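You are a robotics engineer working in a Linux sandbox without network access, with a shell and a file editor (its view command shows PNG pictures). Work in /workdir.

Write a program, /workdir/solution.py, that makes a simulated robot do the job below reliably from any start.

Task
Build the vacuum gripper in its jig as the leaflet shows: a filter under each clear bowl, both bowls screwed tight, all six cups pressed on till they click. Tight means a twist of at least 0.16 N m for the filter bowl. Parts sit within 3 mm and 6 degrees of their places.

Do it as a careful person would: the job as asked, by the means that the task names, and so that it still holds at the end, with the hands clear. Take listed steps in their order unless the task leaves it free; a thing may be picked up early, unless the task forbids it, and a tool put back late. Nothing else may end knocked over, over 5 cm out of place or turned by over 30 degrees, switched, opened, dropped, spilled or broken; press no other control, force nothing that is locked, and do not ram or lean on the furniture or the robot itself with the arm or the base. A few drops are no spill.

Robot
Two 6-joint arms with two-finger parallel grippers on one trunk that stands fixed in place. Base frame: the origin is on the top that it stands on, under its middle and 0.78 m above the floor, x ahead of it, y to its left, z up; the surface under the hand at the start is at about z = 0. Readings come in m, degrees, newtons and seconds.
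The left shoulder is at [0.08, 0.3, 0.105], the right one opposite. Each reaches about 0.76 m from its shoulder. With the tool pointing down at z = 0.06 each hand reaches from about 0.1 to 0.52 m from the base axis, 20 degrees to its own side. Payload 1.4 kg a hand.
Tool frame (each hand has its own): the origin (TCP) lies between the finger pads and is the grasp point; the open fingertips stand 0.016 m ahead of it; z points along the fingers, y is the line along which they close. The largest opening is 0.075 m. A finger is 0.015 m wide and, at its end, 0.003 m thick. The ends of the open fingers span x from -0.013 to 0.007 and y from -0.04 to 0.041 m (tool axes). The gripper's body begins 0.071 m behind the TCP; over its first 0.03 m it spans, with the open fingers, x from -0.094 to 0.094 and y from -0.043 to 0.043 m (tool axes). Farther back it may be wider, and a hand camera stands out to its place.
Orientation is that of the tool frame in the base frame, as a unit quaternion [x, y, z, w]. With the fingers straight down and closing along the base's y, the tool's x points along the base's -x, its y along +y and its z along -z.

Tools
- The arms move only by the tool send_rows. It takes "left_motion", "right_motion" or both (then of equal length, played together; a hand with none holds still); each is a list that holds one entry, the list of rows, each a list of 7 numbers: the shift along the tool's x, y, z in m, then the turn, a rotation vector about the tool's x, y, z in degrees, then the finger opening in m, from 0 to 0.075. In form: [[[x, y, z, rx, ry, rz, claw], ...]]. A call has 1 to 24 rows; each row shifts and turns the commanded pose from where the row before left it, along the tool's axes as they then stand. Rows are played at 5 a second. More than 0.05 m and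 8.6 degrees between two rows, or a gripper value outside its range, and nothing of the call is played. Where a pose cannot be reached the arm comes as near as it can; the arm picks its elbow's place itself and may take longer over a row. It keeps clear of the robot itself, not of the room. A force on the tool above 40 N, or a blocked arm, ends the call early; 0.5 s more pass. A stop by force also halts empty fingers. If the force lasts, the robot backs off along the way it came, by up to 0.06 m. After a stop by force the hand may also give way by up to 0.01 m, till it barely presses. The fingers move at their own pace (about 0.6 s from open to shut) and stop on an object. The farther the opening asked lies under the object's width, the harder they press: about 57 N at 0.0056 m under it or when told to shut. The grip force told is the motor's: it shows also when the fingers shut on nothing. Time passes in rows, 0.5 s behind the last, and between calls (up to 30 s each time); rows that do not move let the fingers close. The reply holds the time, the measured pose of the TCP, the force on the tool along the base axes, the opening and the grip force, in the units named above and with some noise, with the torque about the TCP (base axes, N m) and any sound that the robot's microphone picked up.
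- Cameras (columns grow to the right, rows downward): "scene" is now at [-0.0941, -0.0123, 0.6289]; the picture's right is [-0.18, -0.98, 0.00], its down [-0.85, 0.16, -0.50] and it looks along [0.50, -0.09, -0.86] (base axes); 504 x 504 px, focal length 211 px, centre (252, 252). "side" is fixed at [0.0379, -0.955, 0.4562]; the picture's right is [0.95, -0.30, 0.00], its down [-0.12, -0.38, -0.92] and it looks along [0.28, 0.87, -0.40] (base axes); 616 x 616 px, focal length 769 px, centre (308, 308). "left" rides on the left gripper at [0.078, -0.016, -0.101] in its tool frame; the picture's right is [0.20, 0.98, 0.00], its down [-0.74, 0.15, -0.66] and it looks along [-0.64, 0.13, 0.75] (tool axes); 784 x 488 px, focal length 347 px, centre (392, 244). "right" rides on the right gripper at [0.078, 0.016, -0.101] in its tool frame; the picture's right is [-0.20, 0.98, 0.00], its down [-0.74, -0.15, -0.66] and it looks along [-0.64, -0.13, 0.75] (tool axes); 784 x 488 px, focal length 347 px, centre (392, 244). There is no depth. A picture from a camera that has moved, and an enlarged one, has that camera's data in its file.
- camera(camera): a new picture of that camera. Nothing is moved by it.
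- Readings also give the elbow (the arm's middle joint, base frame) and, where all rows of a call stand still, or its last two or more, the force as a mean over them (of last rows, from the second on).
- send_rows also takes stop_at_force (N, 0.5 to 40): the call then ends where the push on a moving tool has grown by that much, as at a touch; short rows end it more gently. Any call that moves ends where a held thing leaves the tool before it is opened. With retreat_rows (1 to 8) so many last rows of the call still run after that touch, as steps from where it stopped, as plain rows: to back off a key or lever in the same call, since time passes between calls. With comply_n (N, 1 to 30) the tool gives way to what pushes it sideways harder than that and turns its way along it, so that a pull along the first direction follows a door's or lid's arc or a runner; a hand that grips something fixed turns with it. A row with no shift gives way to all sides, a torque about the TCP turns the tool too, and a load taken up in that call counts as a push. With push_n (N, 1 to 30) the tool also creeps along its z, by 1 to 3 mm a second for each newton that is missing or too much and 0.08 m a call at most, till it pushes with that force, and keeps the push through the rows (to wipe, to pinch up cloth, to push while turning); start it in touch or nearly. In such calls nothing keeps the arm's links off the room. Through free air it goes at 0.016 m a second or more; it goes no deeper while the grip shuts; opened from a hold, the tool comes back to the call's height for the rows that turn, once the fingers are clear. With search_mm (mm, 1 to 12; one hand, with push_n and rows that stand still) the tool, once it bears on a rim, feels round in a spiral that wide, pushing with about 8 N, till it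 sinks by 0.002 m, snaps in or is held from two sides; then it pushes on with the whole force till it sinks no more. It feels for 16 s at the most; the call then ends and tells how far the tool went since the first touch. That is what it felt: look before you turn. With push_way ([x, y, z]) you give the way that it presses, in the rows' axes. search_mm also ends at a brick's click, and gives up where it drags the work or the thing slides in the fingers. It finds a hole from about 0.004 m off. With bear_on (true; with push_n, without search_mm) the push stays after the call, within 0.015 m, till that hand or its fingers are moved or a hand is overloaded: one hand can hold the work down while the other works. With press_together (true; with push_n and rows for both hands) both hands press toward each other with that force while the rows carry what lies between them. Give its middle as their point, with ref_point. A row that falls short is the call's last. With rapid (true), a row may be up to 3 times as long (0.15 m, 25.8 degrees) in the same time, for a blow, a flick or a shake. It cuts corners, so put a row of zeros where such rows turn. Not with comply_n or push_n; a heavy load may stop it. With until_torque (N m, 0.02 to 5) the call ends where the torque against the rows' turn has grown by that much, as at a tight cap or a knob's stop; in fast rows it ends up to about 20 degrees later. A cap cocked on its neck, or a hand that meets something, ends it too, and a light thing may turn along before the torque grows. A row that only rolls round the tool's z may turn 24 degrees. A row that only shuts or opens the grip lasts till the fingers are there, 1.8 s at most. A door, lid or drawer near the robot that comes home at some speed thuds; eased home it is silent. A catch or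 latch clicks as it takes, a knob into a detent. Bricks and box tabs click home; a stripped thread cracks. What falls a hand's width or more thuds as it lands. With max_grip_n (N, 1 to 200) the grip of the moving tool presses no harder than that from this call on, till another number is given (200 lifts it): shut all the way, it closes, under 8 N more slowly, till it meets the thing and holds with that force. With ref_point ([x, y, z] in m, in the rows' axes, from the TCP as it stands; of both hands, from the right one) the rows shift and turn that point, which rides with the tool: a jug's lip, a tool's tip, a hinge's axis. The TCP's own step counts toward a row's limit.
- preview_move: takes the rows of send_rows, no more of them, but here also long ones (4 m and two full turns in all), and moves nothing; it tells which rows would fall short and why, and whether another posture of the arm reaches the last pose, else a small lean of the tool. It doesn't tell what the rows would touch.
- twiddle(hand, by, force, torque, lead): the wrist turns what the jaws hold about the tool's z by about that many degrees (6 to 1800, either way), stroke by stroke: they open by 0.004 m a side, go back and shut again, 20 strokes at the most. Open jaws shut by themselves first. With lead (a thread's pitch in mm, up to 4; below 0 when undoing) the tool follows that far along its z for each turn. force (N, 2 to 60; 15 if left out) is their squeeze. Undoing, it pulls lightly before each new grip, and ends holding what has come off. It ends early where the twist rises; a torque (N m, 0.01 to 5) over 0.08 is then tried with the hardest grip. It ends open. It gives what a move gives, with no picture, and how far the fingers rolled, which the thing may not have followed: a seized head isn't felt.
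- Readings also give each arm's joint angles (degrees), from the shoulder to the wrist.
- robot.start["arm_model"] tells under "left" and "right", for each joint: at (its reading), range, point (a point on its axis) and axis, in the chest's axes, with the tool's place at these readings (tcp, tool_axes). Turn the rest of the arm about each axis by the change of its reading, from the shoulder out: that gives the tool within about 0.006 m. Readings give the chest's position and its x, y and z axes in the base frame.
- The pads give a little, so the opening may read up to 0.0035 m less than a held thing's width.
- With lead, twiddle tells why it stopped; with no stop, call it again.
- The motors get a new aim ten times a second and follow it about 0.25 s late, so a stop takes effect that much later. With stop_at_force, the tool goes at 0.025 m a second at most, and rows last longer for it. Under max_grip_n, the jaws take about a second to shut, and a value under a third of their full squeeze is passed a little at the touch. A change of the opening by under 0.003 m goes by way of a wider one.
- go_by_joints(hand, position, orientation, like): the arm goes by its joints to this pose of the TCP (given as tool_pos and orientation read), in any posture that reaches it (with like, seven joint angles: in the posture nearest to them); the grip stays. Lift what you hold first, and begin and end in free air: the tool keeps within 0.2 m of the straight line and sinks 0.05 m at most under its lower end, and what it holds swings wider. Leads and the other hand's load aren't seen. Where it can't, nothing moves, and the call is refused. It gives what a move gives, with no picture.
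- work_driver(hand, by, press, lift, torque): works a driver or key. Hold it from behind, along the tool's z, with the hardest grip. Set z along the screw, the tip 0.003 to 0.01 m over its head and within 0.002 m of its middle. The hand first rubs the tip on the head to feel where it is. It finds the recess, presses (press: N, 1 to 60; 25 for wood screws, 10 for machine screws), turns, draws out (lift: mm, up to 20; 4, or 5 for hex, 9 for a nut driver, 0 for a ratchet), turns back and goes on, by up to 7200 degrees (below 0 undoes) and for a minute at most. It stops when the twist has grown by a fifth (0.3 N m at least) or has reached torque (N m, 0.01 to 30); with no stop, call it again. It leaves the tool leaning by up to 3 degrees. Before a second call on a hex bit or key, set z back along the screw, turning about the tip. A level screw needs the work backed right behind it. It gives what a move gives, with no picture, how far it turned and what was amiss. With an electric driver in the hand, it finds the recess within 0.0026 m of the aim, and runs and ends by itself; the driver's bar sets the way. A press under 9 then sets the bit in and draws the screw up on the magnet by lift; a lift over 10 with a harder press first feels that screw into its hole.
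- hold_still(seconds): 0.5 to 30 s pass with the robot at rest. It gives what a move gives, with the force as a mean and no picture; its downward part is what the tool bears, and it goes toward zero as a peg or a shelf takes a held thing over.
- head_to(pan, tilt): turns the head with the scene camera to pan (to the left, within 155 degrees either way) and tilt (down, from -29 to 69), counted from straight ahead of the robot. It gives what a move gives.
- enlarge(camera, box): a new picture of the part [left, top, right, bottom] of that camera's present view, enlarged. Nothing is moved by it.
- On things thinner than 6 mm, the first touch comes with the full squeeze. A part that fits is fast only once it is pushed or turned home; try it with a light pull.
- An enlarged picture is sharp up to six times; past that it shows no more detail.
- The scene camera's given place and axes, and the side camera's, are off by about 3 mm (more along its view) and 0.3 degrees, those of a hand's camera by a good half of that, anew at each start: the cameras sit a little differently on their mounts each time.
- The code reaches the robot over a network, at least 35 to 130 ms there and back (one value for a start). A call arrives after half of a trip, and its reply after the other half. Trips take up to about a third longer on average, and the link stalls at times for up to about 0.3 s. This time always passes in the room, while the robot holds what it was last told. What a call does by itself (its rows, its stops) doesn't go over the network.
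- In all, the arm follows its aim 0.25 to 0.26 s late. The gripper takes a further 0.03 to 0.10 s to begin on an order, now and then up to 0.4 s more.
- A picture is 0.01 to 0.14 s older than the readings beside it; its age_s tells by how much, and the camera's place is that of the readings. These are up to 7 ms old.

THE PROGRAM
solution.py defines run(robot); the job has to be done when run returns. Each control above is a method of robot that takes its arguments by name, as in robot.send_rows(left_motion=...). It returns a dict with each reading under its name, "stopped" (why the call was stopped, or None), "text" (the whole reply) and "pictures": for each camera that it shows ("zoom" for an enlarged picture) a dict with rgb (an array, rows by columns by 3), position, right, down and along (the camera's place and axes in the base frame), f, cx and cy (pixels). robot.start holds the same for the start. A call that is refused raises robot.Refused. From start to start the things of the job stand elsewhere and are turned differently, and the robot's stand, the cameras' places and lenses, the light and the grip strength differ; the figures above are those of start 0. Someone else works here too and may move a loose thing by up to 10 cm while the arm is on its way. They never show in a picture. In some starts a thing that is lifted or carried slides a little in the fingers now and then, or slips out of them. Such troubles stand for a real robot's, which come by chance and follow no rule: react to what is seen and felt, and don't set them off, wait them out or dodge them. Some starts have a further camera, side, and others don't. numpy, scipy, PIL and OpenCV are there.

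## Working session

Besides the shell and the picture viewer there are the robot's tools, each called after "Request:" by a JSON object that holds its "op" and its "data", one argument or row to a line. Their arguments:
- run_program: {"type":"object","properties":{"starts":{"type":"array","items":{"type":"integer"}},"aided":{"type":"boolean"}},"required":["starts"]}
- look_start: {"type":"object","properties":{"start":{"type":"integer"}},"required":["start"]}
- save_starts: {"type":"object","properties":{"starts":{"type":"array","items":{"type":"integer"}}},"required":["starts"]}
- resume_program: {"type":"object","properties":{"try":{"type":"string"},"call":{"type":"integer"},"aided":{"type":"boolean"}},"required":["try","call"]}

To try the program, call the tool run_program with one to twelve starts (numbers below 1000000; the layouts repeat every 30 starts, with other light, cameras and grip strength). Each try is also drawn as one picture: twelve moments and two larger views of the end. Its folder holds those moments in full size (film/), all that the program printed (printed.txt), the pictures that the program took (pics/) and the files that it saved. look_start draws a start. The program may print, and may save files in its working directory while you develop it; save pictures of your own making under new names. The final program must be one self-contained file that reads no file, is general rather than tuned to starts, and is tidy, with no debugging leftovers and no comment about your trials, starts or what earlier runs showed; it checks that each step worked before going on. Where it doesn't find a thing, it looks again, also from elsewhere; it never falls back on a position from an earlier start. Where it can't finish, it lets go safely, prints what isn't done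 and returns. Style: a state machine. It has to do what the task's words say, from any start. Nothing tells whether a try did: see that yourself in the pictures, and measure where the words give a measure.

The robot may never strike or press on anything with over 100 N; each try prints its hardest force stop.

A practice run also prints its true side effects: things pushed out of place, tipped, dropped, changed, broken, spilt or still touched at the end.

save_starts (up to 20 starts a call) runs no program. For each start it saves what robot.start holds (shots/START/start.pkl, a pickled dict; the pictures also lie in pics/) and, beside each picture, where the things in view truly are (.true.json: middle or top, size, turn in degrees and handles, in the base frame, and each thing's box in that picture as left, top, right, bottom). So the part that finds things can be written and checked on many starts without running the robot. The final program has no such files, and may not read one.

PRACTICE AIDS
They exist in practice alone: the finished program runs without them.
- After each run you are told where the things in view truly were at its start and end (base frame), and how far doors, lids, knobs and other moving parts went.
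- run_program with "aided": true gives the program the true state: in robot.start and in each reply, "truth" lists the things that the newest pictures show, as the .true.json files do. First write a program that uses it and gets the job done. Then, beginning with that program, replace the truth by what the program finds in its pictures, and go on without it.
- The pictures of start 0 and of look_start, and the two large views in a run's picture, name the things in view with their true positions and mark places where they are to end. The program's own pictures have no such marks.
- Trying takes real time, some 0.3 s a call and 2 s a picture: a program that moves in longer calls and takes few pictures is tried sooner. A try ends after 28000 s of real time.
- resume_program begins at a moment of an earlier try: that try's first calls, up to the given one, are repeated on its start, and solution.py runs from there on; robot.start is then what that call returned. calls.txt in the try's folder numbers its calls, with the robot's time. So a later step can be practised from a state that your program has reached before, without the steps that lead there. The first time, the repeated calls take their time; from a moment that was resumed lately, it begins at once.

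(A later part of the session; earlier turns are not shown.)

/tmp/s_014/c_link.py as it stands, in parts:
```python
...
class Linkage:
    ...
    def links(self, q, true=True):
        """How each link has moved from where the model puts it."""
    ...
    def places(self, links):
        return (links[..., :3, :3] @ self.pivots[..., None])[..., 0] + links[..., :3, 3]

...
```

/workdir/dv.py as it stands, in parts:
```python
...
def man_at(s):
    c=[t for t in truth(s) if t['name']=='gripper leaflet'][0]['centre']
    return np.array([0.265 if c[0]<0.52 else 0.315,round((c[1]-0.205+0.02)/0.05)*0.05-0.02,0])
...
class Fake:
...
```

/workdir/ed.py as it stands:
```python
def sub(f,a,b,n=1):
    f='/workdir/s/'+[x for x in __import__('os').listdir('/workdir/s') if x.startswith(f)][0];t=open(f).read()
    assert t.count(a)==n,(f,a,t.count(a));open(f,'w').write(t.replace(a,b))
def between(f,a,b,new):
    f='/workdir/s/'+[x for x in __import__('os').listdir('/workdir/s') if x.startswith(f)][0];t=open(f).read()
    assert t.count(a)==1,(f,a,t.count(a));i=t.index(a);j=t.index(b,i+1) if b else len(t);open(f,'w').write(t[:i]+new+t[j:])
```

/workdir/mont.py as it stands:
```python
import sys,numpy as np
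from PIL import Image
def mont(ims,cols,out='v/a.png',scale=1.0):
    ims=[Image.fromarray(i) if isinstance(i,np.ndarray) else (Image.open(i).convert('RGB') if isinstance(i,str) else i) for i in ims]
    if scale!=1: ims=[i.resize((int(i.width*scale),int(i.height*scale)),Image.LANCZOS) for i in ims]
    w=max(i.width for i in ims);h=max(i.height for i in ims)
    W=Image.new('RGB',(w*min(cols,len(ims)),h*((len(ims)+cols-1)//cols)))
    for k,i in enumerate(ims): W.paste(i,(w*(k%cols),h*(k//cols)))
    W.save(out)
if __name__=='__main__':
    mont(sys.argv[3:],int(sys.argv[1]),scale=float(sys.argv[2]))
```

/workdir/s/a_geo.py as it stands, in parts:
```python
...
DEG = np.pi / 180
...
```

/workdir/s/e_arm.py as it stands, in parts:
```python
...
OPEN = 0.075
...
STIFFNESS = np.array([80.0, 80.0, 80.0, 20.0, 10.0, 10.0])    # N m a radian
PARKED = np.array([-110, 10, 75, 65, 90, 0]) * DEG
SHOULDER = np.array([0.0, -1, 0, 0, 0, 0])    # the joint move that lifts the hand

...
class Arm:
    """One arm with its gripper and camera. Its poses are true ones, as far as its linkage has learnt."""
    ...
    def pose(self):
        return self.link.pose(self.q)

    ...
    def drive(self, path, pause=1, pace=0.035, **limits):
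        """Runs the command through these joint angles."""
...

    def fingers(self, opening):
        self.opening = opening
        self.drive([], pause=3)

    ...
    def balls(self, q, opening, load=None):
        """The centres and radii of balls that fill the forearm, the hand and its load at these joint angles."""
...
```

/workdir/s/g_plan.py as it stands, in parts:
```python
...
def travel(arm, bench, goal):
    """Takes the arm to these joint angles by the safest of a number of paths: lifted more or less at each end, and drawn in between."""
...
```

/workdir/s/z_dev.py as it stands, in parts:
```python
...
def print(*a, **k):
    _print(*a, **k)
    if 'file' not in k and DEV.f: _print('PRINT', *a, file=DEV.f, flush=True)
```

```bash
cd /workdir && cat s/h_job.py
```

```text
# ---------------------------------------------------------------- the state machine

MOST_SETBACKS = 24
TILES = [(0.36, 0.27), (0.36, 0.0), (0.36, -0.27), (0.36, -0.52)]
OUTER_TILES = [(x, y) for x in (0.18, 0.52) for y in (0.45, 0.15, -0.15, -0.4, -0.62)]
THREAD, TURNS = 0.002, 3    # how far a bowl sinks in a turn, and how many it takes
SNUG, TIGHT = 0.12, 0.27    # N m over what the wrist reads while the bowl runs freely


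class Job:
    """Each state is a method that returns the next one. Trouble in any of them leads to recover.

    locate > survey > choose > fetch > mount > (press) > release > choose ... > inspect
                             > fetch > set_down > choose
                             > screw > choose
    """

    def __init__(self, robot):
        self.robot, self.head = robot, Camera(robot, 'scene')
        self.arms = [Arm(robot, side) for side in ('left', 'right')]
        self.arm, self.bench, self.overview = self.arms[0], None, None
        self.transfer, self.way, self.seat = None, None, None
        self.drift = np.eye(4)    # from the bench's frame to where the working arm last saw things
        self.setbacks, self.ghosts = 0, []

    def run(self):
        state = self.locate
        while state:
            DEV.state(self, state)
            try:
                state = state()
            except (Trouble, self.robot.Refused) as trouble:
                print(f'{state.__name__}: {trouble}')
                self.setbacks += 1
                state = self.recover if self.bench and self.setbacks < MOST_SETBACKS else self.give_up

    # ------------------------------------------------------------ states

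    def locate(self):
        """Swings the arms out of the head camera's view and finds the manifold."""
        for arm in self.arms:
            arm.drive([arm.q + 15 * DEG * SHOULDER, PARKED])
            arm.parked = True
        level = np.array([1, 1, 1e-4, 1e-4, 1e-4, 1])
        for pan, tilt in ((-5, 57), (-25, 52), (20, 52), (0, 66), (0, 45)):
            self.robot.head_to(pan=pan, tilt=tilt)
            self.overview = self.head.take()
            ahead = direction(pan * DEG, 0.0) * 0.3
            pose = seek_brass(self.overview, frame(p=ahead), ahead, level * [0.08, 0.15, 1, 1, 1, 0.15], 60000)
            view = self.head.take(self.overview.pose, carry(pose, 0.05 * UP), 0.17)
            pose = seek_brass(view, pose, pose[:3, 3], level * [0.006, 0.006, 1, 1, 1, 0.05])
            pose, hits = fit(MANIFOLD, view, pose, level * [0.005, 0.005, 1, 1, 1, 0.05], colour='brass')
            DEV.located(view, pose, hits)
            if hits.sum() > 60 and hits.mean() > 0.2:
                self.bench = Bench(pose, self.overview, self.arms)
                return self.survey
        raise Trouble('the manifold is not in sight')

    def survey(self):
        """Finds the loose parts with the head camera, and with the hands' cameras if those needed next are not seen."""
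        bench = self.bench
        for arm in self.arms:
            self.park(arm)
        bench.parts, bench.rests = [], []
        for xy in TILES:
            self.scan(self.head.take(self.overview.pose, np.r_[xy, 0.02], 0.2), rests=True)
        for xy in OUTER_TILES:
            if any(self.lacking(kind) for kind in KINDS):
                self.scan(self.head.take(self.overview.pose, np.r_[xy, 0.02], 0.2))
        for arm in self.arms:
            for xy in grid([0.45, 0.2], np.array([-0.25, -0.05, 0.15]) * np.sign(arm.link.points[0, 1]) + arm.link.points[0, 1]):
                wanted = [seat.kind for seat in bench.seats if not seat.filled]
                if wanted and not any(part.kind is wanted[0] for part in bench.parts):
                    self.use(arm)
                    for q in vantages(arm, bench, bench.floor(xy + grid([-0.08, 0, 0.08], [-0.08, 0, 0.08])), 1):
                        travel(arm, bench, q)
                        self.scan(arm.look())
        DEV.surveyed(self)
        return self.choose if any(arm.sights for arm in self.arms) else self.calibrate

    def calibrate(self):
        """Lets both arms learn their geometry while the manifold is still bare."""
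        for arm in self.arms:
            self.use(arm)
        return self.choose

    def choose(self):
        """Takes the leaflet's next step: filters, bowls, small cups, large cups."""
        bench, todo = self.bench, [seat for seat in self.bench.seats if not seat.done]
        if not todo:
            return self.inspect
        kind = todo[0].kind
        for self.seat in todo:
            if self.seat.kind is kind and self.seat.filled:
                return self.screw
        parts, goals = [part for part in bench.parts if part.kind is kind], bench.wanting(kind)
        if not parts:
            raise Trouble(f'no {kind.name} is in sight')
        for part in parts:
            if bench.seat_under(part):
                parts, goals = [part], [bench.seat_under(part)]
        self.transfer = route(self.arms, bench, parts, goals, self.whim) or self.way_clearing(parts)
        if not self.transfer:
            raise Trouble(f'no way to bring a {kind.name} to its place')
        DEV.chosen(self.transfer)
        self.use(self.transfer.arm)
        return self.fetch

    def fetch(self):
        arm, part = self.arm, self.transfer.part
        grip = grip_poses(arm, part.kind, self.transfer.grip[None])[0]
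        self.approach(part, lambda: grip, lambda: self.sight_part(part))
        tool = self.drift @ self.way.tool
        arm.settle(shifted(tool, 0.03 * UP), 0.0015)
        arm.move(shifted(tool, 0.012 * UP))
        arm.settle(tool, 0.0008)
        arm.fingers(0.0)
        if not arm.grips(part.kind):
            self.ghosts.append(part)
            raise Trouble(f'the fingers missed the {part.kind.name}')
        arm.load = Part(part.kind, grip)
        self.bench.parts.remove(part)
        self.seat = self.transfer.place
        if self.bench.seat_under(part) is self.seat:
            return self.press
        arm.rise(ABOVE)
        return self.mount if isinstance(self.transfer.place, Seat) else self.set_down

    def set_down(self):
        """Puts the load on a free spot, to be gripped anew or by the other hand."""
        arm, place = self.arm, self.transfer.place
        self.approach(place, lambda: arm.load.pose, self.sight_load)
        arm.settle(arm.placing(shifted(place.pose, 0.012 * UP)), 0.0015)
        if self.lower(place.pose) > 0.005:
            raise Trouble(f'the {place.kind.name} met something on the way down')
        self.bench.parts.append(Part(place.kind, self.bench.rested(arm.held)))
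        self.let_go(self.way.opening)
        return self.choose

    def mount(self):
        """Lowers the load on to its spigot, thread or barb; if it stands on the rim, it tries again a little aside."""
        arm, seat, kind = self.arm, self.seat, self.seat.kind
        self.approach(seat, lambda: arm.load.pose, self.sight_both)
        over = (kind.mouth - kind.seated + 0.003) * UP
        for aside in np.array([(0, 0, 0)] * 3 + [(1.3, 0, 0), (-1.3, 0, 0), (0, 1.3, 0), (0, -1.3, 0)]) * MM:
            target = shifted(self.drift @ seat.pose, aside)
            arm.settle(arm.placing(shifted(target, over)), 0.001 if kind is BOWL else 0.0006)
            if self.lower(target) < (0.008 if kind is BOWL else 0.004):
                return self.release if kind in (FILTER, BOWL) or arm.clicked else self.press
            arm.move(arm.placing(shifted(target, over + 0.006 * UP)))
            self.sight_both()
        raise Trouble(f'the {kind.name} does not go on')

    def press(self):
        """Presses a cup till it clicks. One that stays silent has to hold against a light pull."""
        arm, pose = self.arm, self.arm.pose
        arm.sounds = ''
        for push in (3, 5, 7, 9, 12, 15):
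            arm.move(pose, push)
            DEV.log('press', push, arm.held.pose[:3, 3] / MM, arm.sounds)
            if arm.clicked:
                return self.release
        arm.move(pose, -4)
        if arm.pose[2, 3] > pose[2, 3] + 0.002:
            raise Trouble(f'the {self.seat.kind.name} did not click')
        return self.release

    def release(self):
        """Lets go of a mounted part and looks whether it sits."""
        arm, seat = self.arm, self.seat
        self.let_go(self.way.opening)
        seat.filled = True
        if not self.sits(self.sight_seat(seat), seat, 0.008 if seat.kind is BOWL else 0.003):
            seat.filled = False
            raise Trouble(f'the {seat.kind.name} does not sit in its place')
        seat.done = seat.kind is not BOWL
        return self.choose

    def screw(self):
        """Turns a bowl home, stroke by stroke, about the axis of its thread."""
        seat = self.seat
        arm, rolls, above, opening = self.plan_strokes(seat)
        self.use(arm)
        arm.opening = opening
        travel(arm, self.bench, above)
        self.sight_manifold()
        bowl = self.sight_seat(seat)
        if not self.sits(bowl, seat, 0.012):
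            seat.filled = False
            raise Trouble('the bowl is not on its thread')
        axis, grip = self.drift @ seat.pose, inv(grip_poses(arm, BOWL, GRIPS[GRIP_COSTS.argmin(), None])[0])
        height, snug, idle = min(carry(inv(axis), bowl.pose[:3, 3])[2] - 0.001, TURNS * THREAD), 0.0, [0.06]

        def tool(roll):
            return axis @ frame(turn(np.multiply.outer(roll, UP)), max(height, 0) * UP) @ grip

        arm.settle(shifted(tool(rolls[0]), 0.03 * UP), 0.002)
        while height > -1.5 * THREAD:
            arm.settle(tool(rolls[0]), 0.001)
            arm.fingers(0.0)
            if not arm.grips(BOWL):
                raise Trouble('the fingers missed the bowl')
            roll = rolls[0]
            while roll > rolls[1]:
                step = 4 * DEG if snug else np.clip((height / THREAD - 0.15) * 360 * DEG, 7.8 * DEG, 70 * DEG)
                step = min(step, roll - rolls[1] + 1e-6)
                arm.follow(tool(roll - np.linspace(0, step, int(step / (7.9 * DEG)) + 2)[1:]), push=2, until_torque=0.6)
                roll, height, twist = roll - step, height - step * THREAD / (360 * DEG), arm.moment[2] - min(np.median(idle), 0.2)
                snug = snug + step if twist > SNUG else 0.0
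                idle += [arm.moment[2]] * int(height > THREAD)
                DEV.log('turn', round(roll / DEG), round(height / MM, 2), carry(inv(axis) @ arm.pose @ inv(grip), np.zeros(3)) / MM, arm.moment[2], (arm.aim - arm.q)[5] / DEG, arm.width)
                if (twist > TIGHT and snug > 10 * DEG) or snug > 50 * DEG:
                    self.let_go(opening)
                    self.sight_manifold()
                    if not self.sits(self.sight_seat(seat), seat, 0.002):
                        raise Trouble('the bowl is stiff before it is down')
                    seat.done = True
                    return self.choose
            arm.move(arm.pose)
            arm.fingers(opening)
            arm.anchor()
            arm.follow(tool(np.linspace(roll, rolls[0], 24)[1:]))
        raise Trouble('the bowl turns without getting tight')

    def inspect(self):
        """With the hands clear, looks whether every bowl and cup is still in its place."""
        for arm in self.arms:
            self.park(arm)
        view = self.head.take(self.overview.pose, carry(self.bench.pose, 0.08 * UP), 0.16)
        for seat in self.bench.seats:
            if seat.kind is not FILTER and measure(view, seat.part, 0.002, 1 * DEG).score < 0.6 * SURE:
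                seat.filled = seat.done = False
                raise Trouble(f'a {seat.kind.name} is no longer in its place')
        print('The gripper is built.')
        return None

    def recover(self):
        """Gets the working arm free: a load is set down, an empty hand opens and rises. Then everything is looked at anew."""
        arm = self.arm
        if arm.load and arm.grips(arm.load.kind):
            if arm.pose[2, 3] < 0.14:
                arm.rise(0.025)
            self.sight_load()
            self.transfer = self.put_by()
            if self.transfer:
                return self.set_down
        self.let_go(max(float(arm.width) + 0.01, 0.045))
        return self.survey

    def give_up(self):
        for arm in self.arms:
            try:
                self.arm = arm
                if arm.load and arm.grips(arm.load.kind):
                    self.lower(shifted(arm.held.pose, -arm.held.pose[2, 3] * UP))
                if not arm.parked:
                    self.let_go(OPEN)
                if self.bench:
                    self.park(arm)
            except (Trouble, self.robot.Refused) as trouble:
                print(f'give_up: {trouble}')
        names = [seat.kind.name for seat in self.bench.seats if not seat.done] if self.bench else ['everything']
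        print('Not done:', ', '.join(names) or 'the last check')
        return None

    # ------------------------------------------------------------ looking

    def scan(self, view, rests=False):
        """Adds the parts that the view shows to the bench, as many of each kind as are wanted."""
        bench = self.bench
        view.hidden |= view.shadow(hulls(MANIFOLD, bench.pose) + bench.seated_hulls())
        scanner, empty = Scanner(view), [seat.pose[:3, 3] + 0.002 * UP for seat in bench.seats if not seat.filled]
        found = scanner.parts(np.vstack([bench.spots, *empty]))
        DEV.scanned(view, found)
        for part in found:
            part.score -= 0.1 * sum(ghost.kind is part.kind and norm(ghost.centre - part.centre) < 0.015 for ghost in self.ghosts)
            part.pose, seat = bench.rested(part), bench.seat_under(part)
            if seat and seat.kind in (FILTER, BOWL):
                seat.filled, seat.done = True, seat.kind is FILTER
        found, bench.parts = sorted(found + bench.parts, key=lambda part: -part.score), []
        for part in found:
            seat, alike = bench.seat_under(part), [other for other in bench.parts if other.kind is part.kind]
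            if len(alike) < len(bench.wanting(part.kind)) and not (seat and seat.filled) and all(norm(part.centre - other.centre) > 0.016 for other in bench.parts):
                bench.parts.append(part)
        if rests:
            bench.rests += [spot for spot in scanner.plain(bench.floor(grid(np.arange(0.15, 0.45, 0.045), np.arange(-0.5, 0.4, 0.05))))
                            if bench.is_level(spot) and all(norm(spot - other) > 0.01 for other in bench.rests)]

    def lacking(self, kind):
        return sum(part.kind is kind and part.score > 1.2 * SURE for part in self.bench.parts) < len(self.bench.wanting(kind))

    def sight_manifold(self):
        """Measures the manifold with the working hand's camera. The arm learns from it, and what is left over is the drift."""
        arm, bench = self.arm, self.bench
        view, pose = arm.look(), bench.pose
        view.hidden |= ndimage.binary_dilation(view.shadow(bench.seated_hulls() + (arm.held.hulls if arm.load else [])), iterations=3)
        slack = np.repeat([0.007, 0.05] if arm.sights < 3 else [0.002, 0.01], 3)
        if arm.sights < 3:
            pose = seek_brass(view, pose, arm.pose[:3, 3], slack)
        pose, hits = fit(MANIFOLD, view, pose, slack, (8, 6, 4, 3, 2, 2), 'brass', carry(inv(pose), arm.pose[:3, 3]))
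        DEV.sighted(self, view, pose, hits)
        if hits.sum() < 30 or hits.mean() < 0.2:
            raise Unseen(f'the {arm.side} camera does not make out the manifold')
        relative = inv(arm.pose) @ pose
        if hits.sum() > 80:
            arm.link.learn(arm.q, bench.pose @ inv(relative), np.diag(np.repeat([0.5 * MM, 0.15 * DEG], 3) ** 2))
            arm.sights += 1
        self.drift = arm.pose @ relative @ inv(bench.pose)

    def sight_part(self, part):
        seen = measure(self.arm.look(part.centre, 0.05), part, 0.008, np.array([2, 2, 8]) * DEG)
        if seen.score < SURE:
            self.ghosts.append(part)
            raise Trouble(f'the {part.kind.name} is not where it was seen')
        part.pose = self.bench.rested(seen)
        self.drift = frame(p=seen.centre - part.centre)

    def sight_load(self):
        """Measures how the load sits in the fingers."""
        arm, kind = self.arm, self.arm.load.kind
        if not arm.grips(kind):
            raise Trouble(f'the {kind.name} has slipped out')
        view, tilt = arm.look(arm.held.centre, 0.036, FINGER_FRONT), np.abs(arm.pose[:3, 1])
        seen = measure(view, arm.held, 0.002, (1 + 3 * tilt) * DEG)
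        if seen.score < 1.2 * SURE:
            seen = max(seen, measure(view, arm.held, 0.007, (2 + 20 * tilt) * DEG), key=lambda part: part.score)
        if seen.score < 0.7 * SURE:
            raise Trouble(f'the {kind.name} is not made out in the fingers')
        seen = Part(kind, inv(arm.pose) @ seen.pose)
        arm.load.pose = posed(kind, seen.centre, seen.axis, np.array([0.0, 1, 0]))
        arm.midplanes.append(carry(arm.load.pose, kind.hold * UP)[1])

    def sight_both(self):
        self.sight_load()
        self.sight_manifold()

    def sight_seat(self, seat):
        part = Part(seat.kind, self.drift @ shifted(seat.pose, 0.003 * UP * (seat.kind is BOWL)))
        return measure(self.arm.look(part.centre, 0.04), part, 0.003, 1 * DEG)

    def sits(self, part, seat, proud):
        """Whether the part was seen upright on the seat, at most that much too high."""
        x, y, z = carry(inv(self.drift @ seat.pose), part.pose[:3, 3])
        DEV.log('sits', np.array([x, y, z]) / MM, angle(part.axis, UP) / DEG)
        return part.score > 0.7 * SURE and np.hypot(x, y) < 0.003 and -0.004 < z < proud and angle(part.axis, UP) < 6 * DEG

    # ------------------------------------------------------------ moving

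    @property
    def whim(self):
        """Chance in the planner's costs, so that what went wrong is tried another way."""
        return min(0.5 * self.setbacks, 3.0)

    def park(self, arm):
        if not arm.parked:
            self.arm = arm
            travel(arm, self.bench, PARKED)
            arm.parked = True

    def use(self, arm):
        """Makes it the working arm. A new one first learns its geometry from several views of the manifold."""
        for other in self.arms:
            if other is not arm:
                self.park(other)
        self.arm = arm
        for q in vantages(arm, self.bench, self.bench.landmarks, 8) if arm.sights < 4 else []:
            if arm.sights < 4:
                with suppress(Unseen):
                    travel(arm, self.bench, q)
                    self.sight_manifold()

    def approach(self, place, grip, sight):
        """Goes above the place and looks; the way down is planned again from what is seen."""
        arm = self.arm
        for attempt in range(4):
            self.way = ways(arm, self.bench, place, grip()[None], near=3.0 if attempt else 0.3)[0]
            if self.way.tool is None:
                raise Trouble(f'no room for the {arm.side} hand at the {place.kind.name}\'s place')
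            if not arm.load:
                arm.opening = self.way.opening
            if attempt and norm(self.way.above - arm.q) < 0.2:
                return
            travel(arm, self.bench, self.way.above)
            sight()
        raise Trouble(f'the {place.kind.name} keeps moving')

    def lower(self, target):
        """Lowers the load gently towards the target till it clicks or sinks no more; returns how far above that it stays."""
        arm, stalls = self.arm, 0
        arm.sounds, height = '', arm.held.pose[2, 3] - target[2, 3]
        while stalls < 3 and height > -0.003 and not arm.clicked:
            arm.move(arm.placing(shifted(target, UP * (height - np.clip(height / 5, 0.002, 0.005)))), push=stalls)
            before, height = height, arm.held.pose[2, 3] - target[2, 3]
            stalls = stalls + 1 if before - height < 0.0004 else 0
            DEV.log('lower', (arm.held.pose[:3, 3] - target[:3, 3]) / MM, arm.held.axis[:2] / DEG, (arm.aim - arm.q) / FRICTION)
        return height

    def let_go(self, opening):
        arm = self.arm
        arm.move(arm.pose)
        arm.load = None
        arm.fingers(min(opening, OPEN))
        arm.rise(ABOVE)

    def plan_strokes(self, seat):
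        """The arm that can turn the bowl farthest in one stroke, that stroke's first and last roll, the joint angles above its start, and the opening."""
        options = []
        for arm in self.arms:
            grip = grip_poses(arm, BOWL, GRIPS[GRIP_COSTS.argmin(), None])[0]
            cost, above, opening = rate_tools(arm, self.bench, BOWL, seat.pose @ ROLLS @ inv(grip), ABOVE, seat)
            for first in range(24):
                run = (first - np.arange(13)) % 24
                smooth = np.r_[True, np.abs(np.diff(above[run, 5])) < 30 * DEG]
                run = run[np.cumprod(smooth & (cost[run] < 8)) > 0]
                if len(run) > 2:
                    rolls = np.array([first, first - len(run) + 1]) * 15 * DEG
                    options.append((len(run) - cost[run].mean() - 3 * arm.parked, arm, rolls, above[first], opening[run].min()))
        if not options:
            raise Trouble('no room to turn the bowl')
        return max(options, key=lambda option: option[0])[1:]

    def put_by(self):
        """The best free spot for the load, in any way that it can rest."""
        arm, kind = self.arm, self.arm.load.kind
        for axes in ([UP], direction(np.arange(8) * 45 * DEG, kind.lean), [-UP]):
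            options = [Transfer(ways(arm, self.bench, place, arm.load.pose[None], near=1.0)[0].cost + self.whim * RANDOM.random(), arm, None, None, place)
                       for place in rest_places(self.bench, kind, axes)]
            best = min(options, key=lambda option: option.cost, default=None)
            if best and np.isfinite(best.cost):
                return best
        return None

    def way_clearing(self, parts):
        """A transfer that takes a neighbour away from parts that cannot be gripped."""
        def nearness(point):
            return min(norm(point - part.centre) for part in parts)

        for other in sorted((other for other in self.bench.parts if other not in parts), key=lambda other: nearness(other.centre))[:3]:
            goals = [place for place in rest_places(self.bench, other.kind, [UP]) if nearness(place.centre) > 0.13]
            transfer = nearness(other.centre) < 0.11 and route(self.arms, self.bench, [other], goals, self.whim)
            if transfer:
                return transfer
        return None


def run(robot):
    Job(robot).run()
```

```bash
cd /workdir && cat cand.py feat.py plan_test.py st.py; ls; ls runs | tail -15
```

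```text
exec(open('/workdir/dv.py').read())
import re
def true_parts(s):
    out=[]
    for t in truth(s):
        if t['name'] in NAME and all(norm(np.array(t['centre'])-c)>.005 for _,c,_ in out): out.append((NAME[t['name']],np.array(t['centre']),t['tilt']))
    return out
def setup(d):
    s=int(d.split('start')[-1]);r=Fake(s);arms=[Arm(r,h) for h in('left','right')]
    _,L=loadv(glob.glob(d+'/d001_loc.pkl')[0]);ov,_=loadv(glob.glob(d+'/d002_room.pkl')[0])
    return s,Bench(L['found'],ov,arms)
if __name__=='__main__':
    rows=[]
    for d in sorted(glob.glob('runs/01[348]_*')):
        if not glob.glob(d+'/d006_scan.pkl'): continue
        s,b=setup(d);T=true_parts(s)
        for n in (3,4,5,6):
            f=f'{d}/d{n:03d}_scan.pkl';v,_=loadv(f);sc=Scanner(v)
            for k in (FILTER,BOWL):
                got=[]
                for p in sorted(sc.guesses(k,b.spots),key=lambda p:-p.score):
                    if any(norm(p.centre-o.centre)<.008 and p.axis@o.axis>.9 for o in got): continue
                    got.append(p)
                    near=[t for t in T if t[0] is k and norm(t[1]-p.centre)<.014]
                    lab=0 if not near else 2 if (near[0][2]<30)==(p.axis[2]>.9) else 1
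                    rows.append((f,KINDS.index(k),p.pose,p.score,lab))
        print(d,len(rows),flush=True)
    pickle.dump(rows,open('cand.pkl','wb'))
exec(open('/workdir/dv.py').read())
rows=pickle.load(open('cand.pkl','rb'));V={}
def feats(v,p):
    o=outline(p.kind.pieces,v,inv(v.pose)@p.pose,2.0);g=np.log(v.rgb.mean(2)+10);k=v.f*0.0016/norm(p.centre-v.pose[:3,3])
    i,e=v.at(g,o.uv-k*o.normals),v.at(g,o.uv+k*o.normals);m=np.median(g)
    F={}
    for c in set(o.colours): w=o.colours==c;F[c]=(np.median(i[w])-m,np.mean((i-e)[w]),np.mean((i-e)[w]>0.03),np.percentile(i[w],80)-m,np.percentile(i[w],20)-m)
    return F
out=[]
for f,k,pose,sc,lab in rows:
    v=V.get(f) or V.setdefault(f,loadv(f)[0]);p=Part(KINDS[k],pose);out.append((k,lab,sc,p.axis[2],feats(v,p),f))
for k,cs in ((0,('white','fold','hole')),(1,('black','clear'))):
    for lab in (2,1,0):
        R=sorted([o for o in out if o[0]==k and o[1]==lab],key=lambda o:-o[2])
        print('kind',k,'label',lab,len(R))
        for o in (R[:3]+R[-9:] if lab==2 else R[:5] if lab==1 else R[:14:2]+[r for r in R if r[3]>.9][:5]): print('  %.2f %4.1f'%(o[2],o[3]),*[f'{c[0]}{np.array(o[4][c])}' for c in cs if c in o[4]],o[5][14:21])
exec(open('/workdir/dv.py').read())
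def world(s):
    r=Fake(s);arms=[Arm(r,h) for h in('left','right')];M=man_at(s)
    def room(self,view):
        xs,ys,zs=(np.arange(l,h,CELL) for l,h in ROOM.T);X,Y,Z=np.meshgrid(xs-M[0],ys-M[1],zs,indexing='ij')
        so=(abs(Y-.205)<.215)&(Z<(X-.132)*LEAFLET_SLOPE)|(abs(X-.256)<.035)&(abs(Y+.068)<.036)&(Z<.069)|(X>.27)&(abs(Y+.363)<.13)&(Z<.12)
        return ndimage.distance_transform_edt(~so).astype(np.float32)*CELL-CELL/2
    Bench.map_room=room
    b=Bench(frame(p=M),None,arms)
    for t in truth(s):
        if t['name'] in NAME:
            k=NAME[t['name']];c=np.array(t['centre']);a=UP if t['tilt']<30 else direction(0.,k.lean)
            p=Part(k,posed(k,c,a));p.pose=b.rested(p)
            if all(norm(p.centre-o.centre)>.01 for o in b.parts): b.parts.append(p)
    b.rests=[x for x in b.floor(grid(np.arange(0.15,0.45,0.045),np.arange(-0.5,0.4,0.05))) if b.is_level(x) and all(norm(x-p.centre)>.04 for p in b.parts)]
    for a in arms:a.parked=True;a.q=PARKED
    return arms,b
if __name__=='__main__':
  for s in map(int,sys.argv[1:]):
    arms,b=world(s);t=time.time();out=[];n=len(b.parts)
    for i in range(25):
        todo=[x for x in b.seats if not x.filled]
        if not todo:break
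        k=todo[0].kind;ps=[p for p in b.parts if p.kind is k]
        if not ps: out.append('none');todo[0].filled=True;continue
        tr=route(arms,b,ps,b.wanting(k),0)
        if not tr: out.append('FAIL '+k.name+str([p.centre-b.pose[:3,3] for p in ps]));todo[0].filled=True;b.parts.remove(ps[0]);continue
        out.append(f"{k.name[0]}{tr.arm.side[0].upper()}{tr.grip[0]/DEG:.0f}{'s' if tr.grip[1]>.01 else ''}:{tr.cost:.0f}"+('' if isinstance(tr.place,Seat) else '>' if tr.place.axis[2]>.9 else '_'))
        b.parts.remove(tr.part)
        if isinstance(tr.place,Seat):tr.place.filled=True
        else:b.parts.append(tr.place)
        for a in arms:a.parked=a is not tr.arm
    print(s,n,'%.0fs'%(time.time()-t),' '.join(out),flush=True)
import re,glob,sys,numpy as np
np.set_printoptions(precision=2,suppress=True,linewidth=200)
def vec(s): return np.array(s.split(),float)
S={};L={};N={}
for f in sorted(glob.glob(f'runs/{sys.argv[1]}*/log.txt')):
    st=None;row={};tries=[];last=None
    for l in open(f):
        if l.startswith('=='):
            if st=='mount' and last is not None: L.setdefault(kind,[]).append(last);tries.append(kind[0]+str(n))
            st=l.split()[1];n=0;last=None
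        m=re.match(r'\s+measure (d\d+) (.*) score',l)
        if m: kind=m[2];d=m[1]
        if st=='mount' and l.startswith('   settle'): n+=1
        m=re.match(r'\s+lower \[(.*?)\]',l)
        if m: last=vec(m[1])
        m=re.match(r'\s+sits \[(.*?)\] (\S+)',l)
        if m:
            v=vec(m[1]);k=kind+(' up' if kind=='bowl' and v[2]>4 else '')
            S.setdefault(k,[]).append(np.r_[v,float(m[2])]);row.setdefault(k,[]).append(v[2])
    print(f[5:16],' '.join(tries),{k[:1]+k[4:7]:round(float(np.mean(v)),1) for k,v in row.items()})
for k,v in S.items(): print('sits',k,len(v),np.mean(v,0),np.std(v,0))
for k,v in L.items(): print('lowered',k,len(v),np.mean(v,0),np.std(v,0),np.abs(v).max(0))
all.txt
build.py
cal9.pkl
cand.pkl
cand.py
dev0.py
dev1.py
dv.py
ed.py
feat.py
mont.py
pics
plan_test.py
plot.py
runs
s
shots
solution.py
src
st.py
start0
t1.py
t2.py
t3.py
t4.py
t5.py
t6.py
t7.py
t8.py
t9.py
v
x
014_start30
015_start30
016_start30
016_start35
017_start35
018_start61
018_start62
018_start63
018_start64
018_start65
018_start66
018_start67
018_start68
018_start69
018_start70
```

View /workdir/start0/pics/000_side.png

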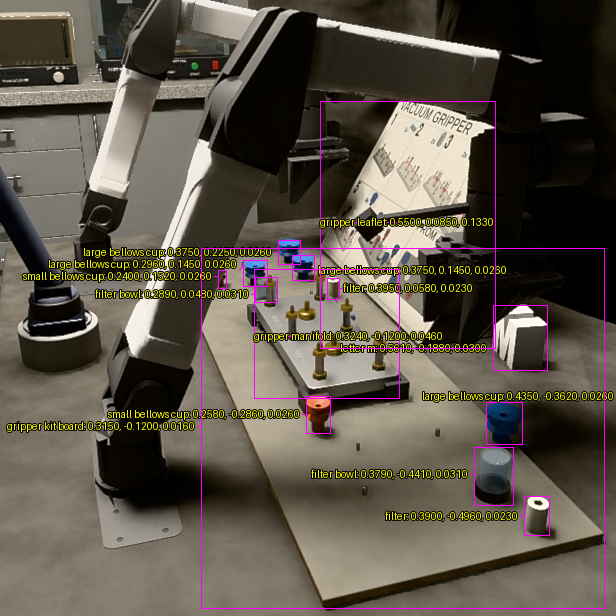

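View /workdir/start0/pics/000_scene.png

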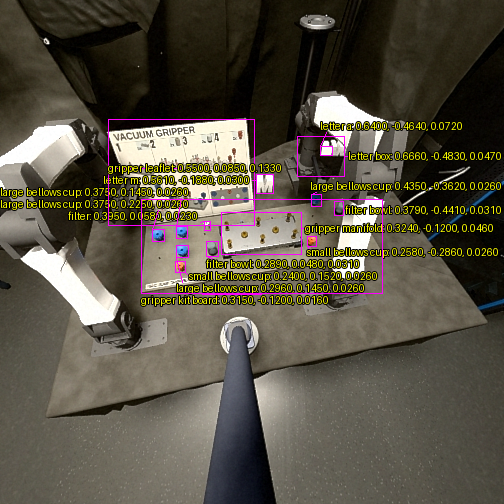

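```bash
cd /workdir && cat > e1.py <<'EOF'
from ed import *
sub('e',"PARKED = np.array([-110, 10, 75, 65, 90, 0]) * DEG\n","FOLDED = np.array([0, -30, 105, 85, 90, 0]) * DEG\nPARKED = np.array([-140, 22, 80, 65, 90, 0]) * DEG\n")
sub('e',"""    def fingers(self, opening):""",'''    def stow(self):
        """Folds the arm, so that it sweeps little room, and swings it to the back."""
        self.drive([np.r_[self.q[0], FOLDED[1:]], np.r_[PARKED[0], FOLDED[1:]], PARKED], pace=0.045)
        self.parked = True

    def unstow(self):
        self.drive([np.r_[PARKED[0], FOLDED[1:]], FOLDED], pace=0.045)

    def fingers(self, opening):''')
sub('h',"""            arm.drive([arm.q + 15 * DEG * SHOULDER, PARKED])
            arm.parked = True
""","""            arm.drive([arm.q + 15 * DEG * SHOULDER], pause=0)
            arm.stow()
""")
sub('h',"""            travel(arm, self.bench, PARKED)
            arm.parked = True
""","""            travel(arm, self.bench, FOLDED)
            arm.stow()
""")
sub('h',"""        self.arm = arm
        for q in vantages""","""        self.arm = arm
        if arm.parked:
            arm.unstow()
        for q in vantages""")
EOF
python e1.py; cat > t.py <<'EOF'
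exec(open('/workdir/dv.py').read())
r=Fake(0);arms=[Arm(r,h) for h in('left','right')]
for a in arms:
    print(a.link.limits.T/DEG)
    for name,path in (('fold',np.linspace(a.q+15*DEG*SHOULDER,FOLDED,5)),('swing',np.linspace(FOLDED,np.r_[PARKED[0],FOLDED[1:]],5)),('unfold',np.linspace(np.r_[PARKED[0],FOLDED[1:]],PARKED,4))):
        for q in path:
            c,rad=a.balls(q,OPEN);print(name,q/DEG,a.link.pose(q)[:3,3]*1000,'elbow',a.link.places(a.link.links(q))[2]*1000,'maxy',round((abs(c[:,1])+rad).max()*1000),'minz',round((c[:,2]-rad).min()*1000))
for s in range(30):
    r=Fake(s);print(s,man_at(s),[np.round(r.start[h+'_joint angles']).astype(int).tolist() for h in('left','right')], np.round(r.start['right_tool_pos'],2))
EOF
python t.py
```

```text
[[-148.  -88.   22.  -88.   20. -118.]
 [ 173.  118.  175.   88.  160.  118.]]
fold [ 0.5  10.27 75.87 80.39 89.58  0.5 ] [380.67 295.72 197.15] elbow [127.04 299.52 364.69] maxy 354 minz 180
fold [ 0.38  0.2  83.15 81.54 89.69  0.37] [337.49 297.1  213.44] elbow [ 80.9  299.97 368.92] maxy 355 minz 197
fold [ 0.25 -9.87 90.44 82.69 89.79  0.25] [293.71 298.3  221.59] elbow [ 34.74 300.22 365.01] maxy 356 minz 205
fold [  0.13 -19.93  97.72  83.85  89.9    0.12] [250.75 299.31 221.69] elbow [-10.03 300.26 353.09] maxy 357 minz 205
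fold [  0. -30. 105.  85.  90.   0.] [209.99 300.12 214.09] elbow [-52.02 300.11 333.54] maxy 358 minz 198
swing [  0. -30. 105.  85.  90.   0.] [209.99 300.12 214.09] elbow [-52.02 300.11 333.54] maxy 358 minz 198
swing [-35. -30. 105.  85.  90.   0.] [182.85 386.15 214.09] elbow [-31.77 235.85 333.54] maxy 470 minz 198
swing [-70. -30. 105.  85.  90.   0.] [111.28 441.05 214.09] elbow [ 21.68 194.83 333.54] maxy 524 minz 198
swing [-105.  -30.  105.   85.   90.    0.] [ 21.16 444.97 214.09] elbow [ 88.98 191.89 333.54] maxy 526 minz 198
swing [-140.  -30.  105.   85.   90.    0.] [-54.92 396.49 214.09] elbow [145.81 228.09 333.54] maxy 482 minz 198
unfold [-140.  -30.  105.   85.   90.    0.] [-54.92 396.49 214.09] elbow [145.81 228.09 333.54] maxy 482 minz 198
unfold [-140.    -12.67   96.67   78.33   90.      0.  ] [-116.61  448.26  205.48] elbow [ 89.04 275.73 362.49] maxy 536 minz 189
unfold [-140.      4.67   88.33   71.67   90.      0.  ] [-177.81  499.62  171.79] elbow [ 28.23 326.75 368.04] maxy 589 minz 155
unfold [-140.   22.   80.   65.   90.    0.] [-232.82  545.78  113.43] elbow [-31.07 376.52 349.7 ] maxy 637 minz 97
[[-148.  -88.   22.  -88.   20. -118.]
 [ 173.  118.  175.   88.  160.  118.]]
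fold [ 0.36 11.27 73.37 82.19 89.63  0.59] [ 381.83 -296.36  202.42] elbow [ 131.63 -299.4   363.8 ] maxy 355 minz 186
fold [ 0.27  0.95 81.28 82.89 89.72  0.44] [ 338.21 -297.46  217.9 ] elbow [  84.42 -299.74  368.86] maxy 356 minz 201
fold [ 0.18 -9.36 89.19 83.6  89.81  0.3 ] [ 294.02 -298.43  224.89] elbow [  37.07 -299.93  365.38] maxy 356 minz 208
fold [  0.09 -19.68  97.09  84.3   89.91   0.15] [ 250.78 -299.25  223.49] elbow [  -8.89 -299.97  353.48] maxy 357 minz 207
fold [  0. -30. 105.  85.  90.   0.] [ 209.98 -299.94  214.07] elbow [ -51.98 -299.86  333.54] maxy 357 minz 198
swing [  0. -30. 105.  85.  90.   0.] [ 209.98 -299.94  214.07] elbow [ -51.98 -299.86  333.54] maxy 357 minz 198
swing [-35. -30. 105.  85.  90.   0.] [ 182.84 -385.96  214.07] elbow [ -31.71 -235.64  333.54] maxy 470 minz 198
swing [-70. -30. 105.  85.  90.   0.] [ 111.26 -440.85  214.07] elbow [  21.74 -194.66  333.54] maxy 524 minz 198
swing [-105.  -30.  105.   85.   90.    0.] [  21.14 -444.76  214.07] elbow [  89.02 -191.75  333.54] maxy 525 minz 198
swing [-140.  -30.  105.   85.   90.    0.] [ -54.92 -396.28  214.07] elbow [ 145.81 -227.95  333.54] maxy 482 minz 198
unfold [-140.  -30.  105.   85.   90.    0.] [ -54.92 -396.28  214.07] elbow [ 145.81 -227.95  333.54] maxy 482 minz 198
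unfold [-140.    -12.67   96.67   78.33   90.      0.  ] [-116.62 -448.05  205.46] elbow [  89.04 -275.59  362.47] maxy 535 minz 189
unfold [-140.      4.67   88.33   71.67   90.      0.  ] [-177.83 -499.41  171.75] elbow [  28.24 -326.61  368.02] maxy 589 minz 155
unfold [-140.   22.   80.   65.   90.    0.] [-232.84 -545.57  113.4 ] elbow [ -31.06 -376.37  349.66] maxy 637 minz 97
0 [ 0.32 -0.12  0.  ] [[0, 25, 0, 76, 80, 90, 0], [0, 26, 0, 73, 82, 90, 1]] [ 0.4  -0.3   0.12]
1 [ 0.27 -0.12  0.  ] [[0, 25, 0, 76, 80, 90, 1], [0, 26, 0, 73, 82, 90, 0]] [ 0.4  -0.3   0.12]
2 [ 0.27 -0.07  0.  ] [[0, 25, 0, 75, 80, 90, 0], [0, 26, 0, 73, 82, 90, 0]] [ 0.4  -0.3   0.12]
3 [ 0.32 -0.17  0.  ] [[0, 25, 0, 76, 80, 90, 1], [0, 26, 0, 74, 82, 90, 0]] [ 0.4  -0.3   0.12]
4 [ 0.32 -0.02  0.  ] [[0, 26, 0, 74, 82, 90, 0], [0, 26, 0, 72, 83, 90, 1]] [ 0.4  -0.3   0.13]
5 [ 0.32 -0.12  0.  ] [[0, 25, 0, 76, 80, 90, 0], [0, 26, 0, 74, 82, 90, 1]] [ 0.4  -0.3   0.12]
6 [ 0.27 -0.12  0.  ] [[0, 24, 0, 77, 78, 89, 0], [-35, 7, 0, 99, 75, 90, -34]] [ 0.26 -0.47  0.12]
7 [ 0.27 -0.07  0.  ] [[0, 25, 0, 76, 80, 90, 0], [0, 26, 0, 73, 82, 90, 0]] [ 0.4  -0.3   0.12]
8 [ 0.27 -0.22  0.  ] [[0, 25, 0, 76, 80, 90, 1], [0, 26, 0, 74, 82, 90, 0]] [ 0.4  -0.3   0.12]
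9 [ 0.32 -0.07  0.  ] [[0, 25, 0, 76, 79, 90, 1], [0, 26, 0, 74, 82, 90, 1]] [ 0.4  -0.3   0.12]
10 [ 0.27 -0.17  0.  ] [[0, 25, 0, 76, 79, 89, 0], [0, 26, 0, 74, 82, 90, 0]] [ 0.4  -0.3   0.12]
11 [ 0.27 -0.17  0.  ] [[0, 25, 0, 76, 80, 90, 0], [0, 26, 0, 74, 82, 90, 0]] [ 0.4  -0.3   0.12]
12 [ 0.32 -0.17  0.  ] [[0, 25, 0, 76, 79, 90, 1], [0, 26, 0, 74, 82, 90, 1]] [ 0.4  -0.3   0.12]
13 [ 0.32 -0.07  0.  ] [[0, 25, 0, 75, 80, 90, 0], [0, 26, 0, 73, 83, 90, 1]] [ 0.4  -0.3   0.12]
14 [ 0.32 -0.12  0.  ] [[0, 25, 0, 76, 80, 90, 0], [0, 26, 0, 73, 82, 90, 0]] [ 0.4  -0.3   0.12]
15 [ 0.27 -0.07  0.  ] [[0, 25, 0, 76, 80, 90, 1], [0, 26, 0, 74, 82, 90, 1]] [ 0.4  -0.3   0.12]
16 [ 0.32 -0.22  0.  ] [[0, 25, 0, 76, 80, 90, 0], [0, 26, 0, 73, 82, 90, 1]] [ 0.4  -0.3   0.12]
17 [ 0.27 -0.07  0.  ] [[0, 25, 0, 76, 80, 90, 0], [0, 26, 0, 74, 82, 90, 0]] [ 0.4  -0.3   0.12]
18 [ 0.32 -0.17  0.  ] [[0, 25, 0, 76, 80, 90, 1], [0, 26, 0, 74, 82, 90, 0]] [ 0.4  -0.3   0.12]
19 [ 0.32 -0.17  0.  ] [[0, 25, 0, 76, 80, 90, 0], [0, 26, 0, 74, 82, 90, 0]] [ 0.4  -0.3   0.12]
20 [ 0.32 -0.17  0.  ] [[0, 25, 0, 76, 80, 90, 0], [-44, 5, 0, 101, 74, 90, -44]] [ 0.23 -0.51  0.12]
21 [ 0.32 -0.12  0.  ] [[0, 25, 0, 76, 80, 90, 0], [0, 26, 0, 74, 82, 90, 0]] [ 0.4  -0.3   0.12]
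22 [ 0.27 -0.17  0.  ] [[0, 25, 0, 76, 80, 90, 0], [-51, 4, 0, 102, 74, 90, -50]] [ 0.2  -0.52  0.12]
23 [ 0.32 -0.17  0.  ] [[0, 25, 0, 76, 80, 90, 1], [-46, 4, 0, 101, 74, 90, -46]] [ 0.22 -0.51  0.12]
24 [ 0.32 -0.07  0.  ] [[0, 25, 0, 74, 82, 90, 0], [0, 26, 0, 72, 83, 90, 0]] [ 0.4  -0.3   0.13]
25 [ 0.32 -0.17  0.  ] [[0, 25, 0, 78, 78, 90, 1], [-47, 4, 0, 101, 74, 90, -47]] [ 0.22 -0.51  0.12]
26 [ 0.27 -0.17  0.  ] [[0, 25, 0, 76, 80, 90, 0], [0, 26, 0, 73, 82, 90, 0]] [ 0.4  -0.3   0.12]
27 [ 0.32 -0.02  0.  ] [[0, 26, 0, 73, 82, 90, 0], [0, 26, 0, 72, 83, 90, 1]] [ 0.4  -0.3   0.13]
28 [ 0.32 -0.07  0.  ] [[0, 25, 0, 76, 80, 90, 0], [0, 26, 0, 74, 82, 90, 0]] [ 0.4  -0.3   0.12]
29 [ 0.32 -0.02  0.  ] [[0, 25, 0, 75, 82, 90, 0], [0, 26, 0, 73, 83, 90, 1]] [ 0.4  -0.3   0.12]
```

```bash
cd /workdir && python feat.py; ls x; cat x/*surv* 2>/dev/null | head -30
```

```text
kind 0 label 2 29
  0.74  1.0 w[ 0.06  0.36  0.97  0.67 -0.03] f[0.71 0.5  1.   0.71 0.7 ] h[-0.14 -0.8   0.   -0.03 -0.15] 66/d005
  0.73  1.0 w[0.43 0.43 0.96 0.97 0.2 ] f[0.96 0.43 1.   0.96 0.95] h[ 0.27 -0.74  0.    0.32  0.09] 30/d006
  0.71  1.0 w[0.52 0.31 0.89 1.09 0.38] f[1.07 0.48 1.   1.08 1.05] h[ 0.28 -0.78  0.    0.33  0.23] 67/d006
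  0.65  1.0 w[-0.03  0.32  0.67  0.69 -0.14] f[0.69 0.63 1.   0.7  0.69] h[-0.14 -0.84  0.   -0.1  -0.21] 65/d005
  0.64  1.0 w[0.42 0.25 0.69 1.11 0.27] f[1.12 0.56 1.   1.12 1.11] h[ 0.34 -0.79  0.    0.36  0.27] 69/d006
  0.63  1.0 w[0.16 0.25 0.83 0.71 0.05] f[0.71 0.43 1.   0.71 0.71] h[-0.09 -0.8   0.   -0.05 -0.13] 62/d005
  0.61  1.0 w[-0.19  0.19  0.51  0.56 -0.51] f[0.56 0.72 1.   0.57 0.56] h[-0.44 -0.99  0.   -0.39 -0.47] 66/d004
  0.59  1.0 w[-0.06  0.25  0.68  0.57 -0.48] f[0.58 0.62 1.   0.58 0.57] h[-0.23 -0.87  0.   -0.21 -0.46] 64/d004
  0.59  1.0 w[-0.15 -0.    0.37  0.58 -0.94] f[0.58 0.77 1.   0.59 0.58] h[-0.39 -1.08  0.   -0.37 -0.63] 64/d004
  0.58  1.0 w[-0.13  0.01  0.42  0.57 -1.12] f[0.58 0.87 1.   0.58 0.58] h[-0.37 -1.06  0.   -0.35 -0.69] 64/d003
  0.57  1.0 w[-0.17  0.24  0.67  0.47 -0.28] f[0.48 0.54 1.   0.48 0.47] h[-0.29 -0.77  0.   -0.25 -0.34] 62/d004
  0.55  1.0 w[-0.16  0.3   0.57  0.54 -0.29] f[0.56 0.6  1.   0.57 0.55] h[-0.25 -0.82  0.   -0.21 -0.32] 65/d004
kind 0 label 1 32
  0.58 -0.0 w[0.81 0.56 1.   0.98 0.33] f[0.53 0.02 0.18 0.58 0.46] h[0.53 0.07 0.79 0.57 0.51] 30/d006
  0.58 -0.0 w[ 0.62  0.6   0.87  0.7  -0.04] f[0.18 0.04 0.5  0.24 0.1 ] h[0.17 0.07 0.69 0.2  0.16] 65/d005
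  0.55  0.0 w[ 0.45  0.63  0.94  0.55 -0.14] f[ 0.06  0.01  0.22  0.11 -0.01] h[0.03 0.04 0.5  0.05 0.02] 65/d004
  0.55  0.0 w[0.63 0.5  0.97 0.71 0.03] f[0.2  0.03 0.33 0.24 0.13] h[0.18 0.04 0.57 0.2  0.16] 66/d005
  0.54 -0.0 w[0.95 0.4  0.89 1.1  0.39] f[0.59 0.   0.27 0.63 0.53] h[0.57 0.07 0.71 0.58 0.54] 61/d006
kind 0 label 0 257
  0.72  0.0 w[-1.47 -0.83  0.15 -0.48 -1.78] 66/d004
  0.71  0.0 w[-0.99 -0.45  0.38 -0.53 -1.68] f[-0.39  0.59  0.57 -0.3  -0.55] 63/d004
  0.66 -0.0 w[-1.33 -0.67  0.16 -0.45 -1.62] 67/d004
  0.64 -0.0 w[-1.4  -0.6   0.25 -0.61 -1.75] 65/d004
  0.61  0.0 w[-1.32 -0.56  0.19 -0.53 -1.42] f[-0.28  0.59  0.83 -0.23 -0.32] 30/d004
  0.61  0.0 w[0.49 0.07 0.46 0.81 0.36] 63/d003
  0.60 -0.0 w[0.43 0.11 0.44 0.64 0.36] 65/d003
  0.49  1.0 w[ 0.66  0.29  0.69  0.7  -0.54] f[-0.8  -0.26  0.   -0.75 -0.84] h[-1.08 -0.37  0.31 -1.02 -1.12] 65/d005
  0.46  1.0 w[0.2  0.84 0.82 0.44 0.09] f[0.5  0.22 0.8  0.51 0.5 ] h[0.56 0.01 0.42 0.57 0.55] 65/d005
  0.46  1.0 w[0.23 0.97 0.86 0.49 0.09] f[0.49 0.16 0.8  0.52 0.49] h[0.56 0.01 0.23 0.56 0.55] 67/d005
  0.46  1.0 w[ 0.53  0.3   0.66  0.56 -0.68] f[-0.78 -0.12  0.   -0.67 -0.83] h[-1.12 -0.21  0.31 -1.05 -1.15] 65/d004
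  0.46  1.0 w[0.28 0.84 0.77 0.49 0.04] f[0.5  0.16 0.8  0.51 0.48] h[0.55 0.   0.25 0.55 0.54] 69/d005
kind 1 label 2 28
  0.76  1.0 b[-1.56 -1.22  0.   -1.21 -1.81] c[-0.09  0.15  0.45  0.15 -0.39] 63/d005
  0.76  1.0 b[-1.63 -1.5   0.   -1.4  -1.9 ] c[-0.13  0.3   0.7  -0.05 -0.56] 62/d005
  0.75  1.0 b[-1.59 -1.34  0.   -1.14 -1.7 ] c[-0.29  0.31  0.59 -0.09 -0.48] 62/d004
  0.66  1.0 b[-1.55 -1.62  0.   -1.27 -1.7 ] c[-0.05  0.29  0.79  0.21 -0.3 ] 63/d006
  0.65  1.0 b[-1.84 -1.56  0.   -1.59 -2.01] c[-0.36  0.22  0.64 -0.19 -0.74] 64/d004
  0.65  1.0 b[-2.21 -1.43  0.   -1.98 -2.27] c[-0.52  0.4   0.86 -0.25 -0.83] 67/d004
  0.65  1.0 b[-1.73 -1.6   0.   -1.37 -1.94] c[-0.14  0.11  0.41  0.09 -0.55] 69/d005
  0.64  1.0 b[-1.35 -1.41  0.   -1.22 -1.49] c[ 0.2   0.19  0.62  0.35 -0.19] 30/d006
  0.64  1.0 b[-1.69 -1.38  0.   -1.42 -1.79] c[-0.11  0.18  0.6   0.06 -0.48] 30/d005
  0.61  1.0 b[-1.91 -1.34  0.   -1.82 -2.04] c[-0.36  0.31  0.7  -0.14 -0.61] 65/d005
  0.60  1.0 b[-1.54 -1.51  0.   -1.46 -1.72] c[-0.04  0.09  0.3   0.28 -0.45] 66/d003
  0.48  1.0 b[-1.69 -1.04  0.09 -1.6  -1.76] c[ 0.21  0.3   0.97  0.25 -0.17] 65/d006
kind 1 label 1 100
  0.73 -0.0 b[-0.95 -0.92  0.   -0.23 -1.81] c[-0.08  0.2   0.68 -0.01 -0.17] 62/d005
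  0.72 -0.0 b[-0.52 -0.92  0.    0.14 -1.55] c[0.28 0.21 0.7  0.31 0.18] 62/d006
  0.68 -1.0 b[-0.26 -0.11  0.27 -0.06 -0.5 ] c[-1.8  -1.36  0.   -0.58 -2.07] 69/d004
  0.67 -0.0 b[-0.92 -0.9   0.   -0.23 -1.89] c[-0.1   0.2   0.91 -0.01 -0.33] 61/d005
  0.65 -0.0 b[-0.61 -0.97  0.    0.12 -1.56] c[0.31 0.09 0.59 0.41 0.2 ] 66/d006
kind 1 label 0 65
  0.69 -0.0 b[-1.06 -0.98  0.   -0.24 -2.06] c[-0.06  0.24  0.95  0.   -0.29] 61/d005
  0.62 -0.0 b[-0.75 -0.94  0.   -0.18 -1.74] c[ 0.1   0.16  0.71  0.14 -0.07] 64/d005
  0.60 -0.0 b[-0.89 -0.73  0.06 -0.18 -1.95] c[-0.14  0.21  0.89 -0.09 -0.37] 63/d005
  0.57 -0.1 b[ 0.29  0.13  0.34  0.38 -0.56] c[ 0.49  0.66  0.73  0.53 -0.03] 65/d005
  0.56  0.0 b[0.34 0.53 0.38 0.42 0.18] c[ 0.08  0.69  0.51  0.43 -0.95] 61/d004
  0.56  0.0 b[0.25 0.69 0.79 0.43 0.  ] c[0.35 0.46 0.72 0.42 0.27] 30/d004
  0.54 -0.0 b[0.12 0.8  0.85 0.32 0.05] c[0.27 0.57 0.72 0.33 0.18] 67/d004
ctl.py
ctl2.py
ctl3.py
```

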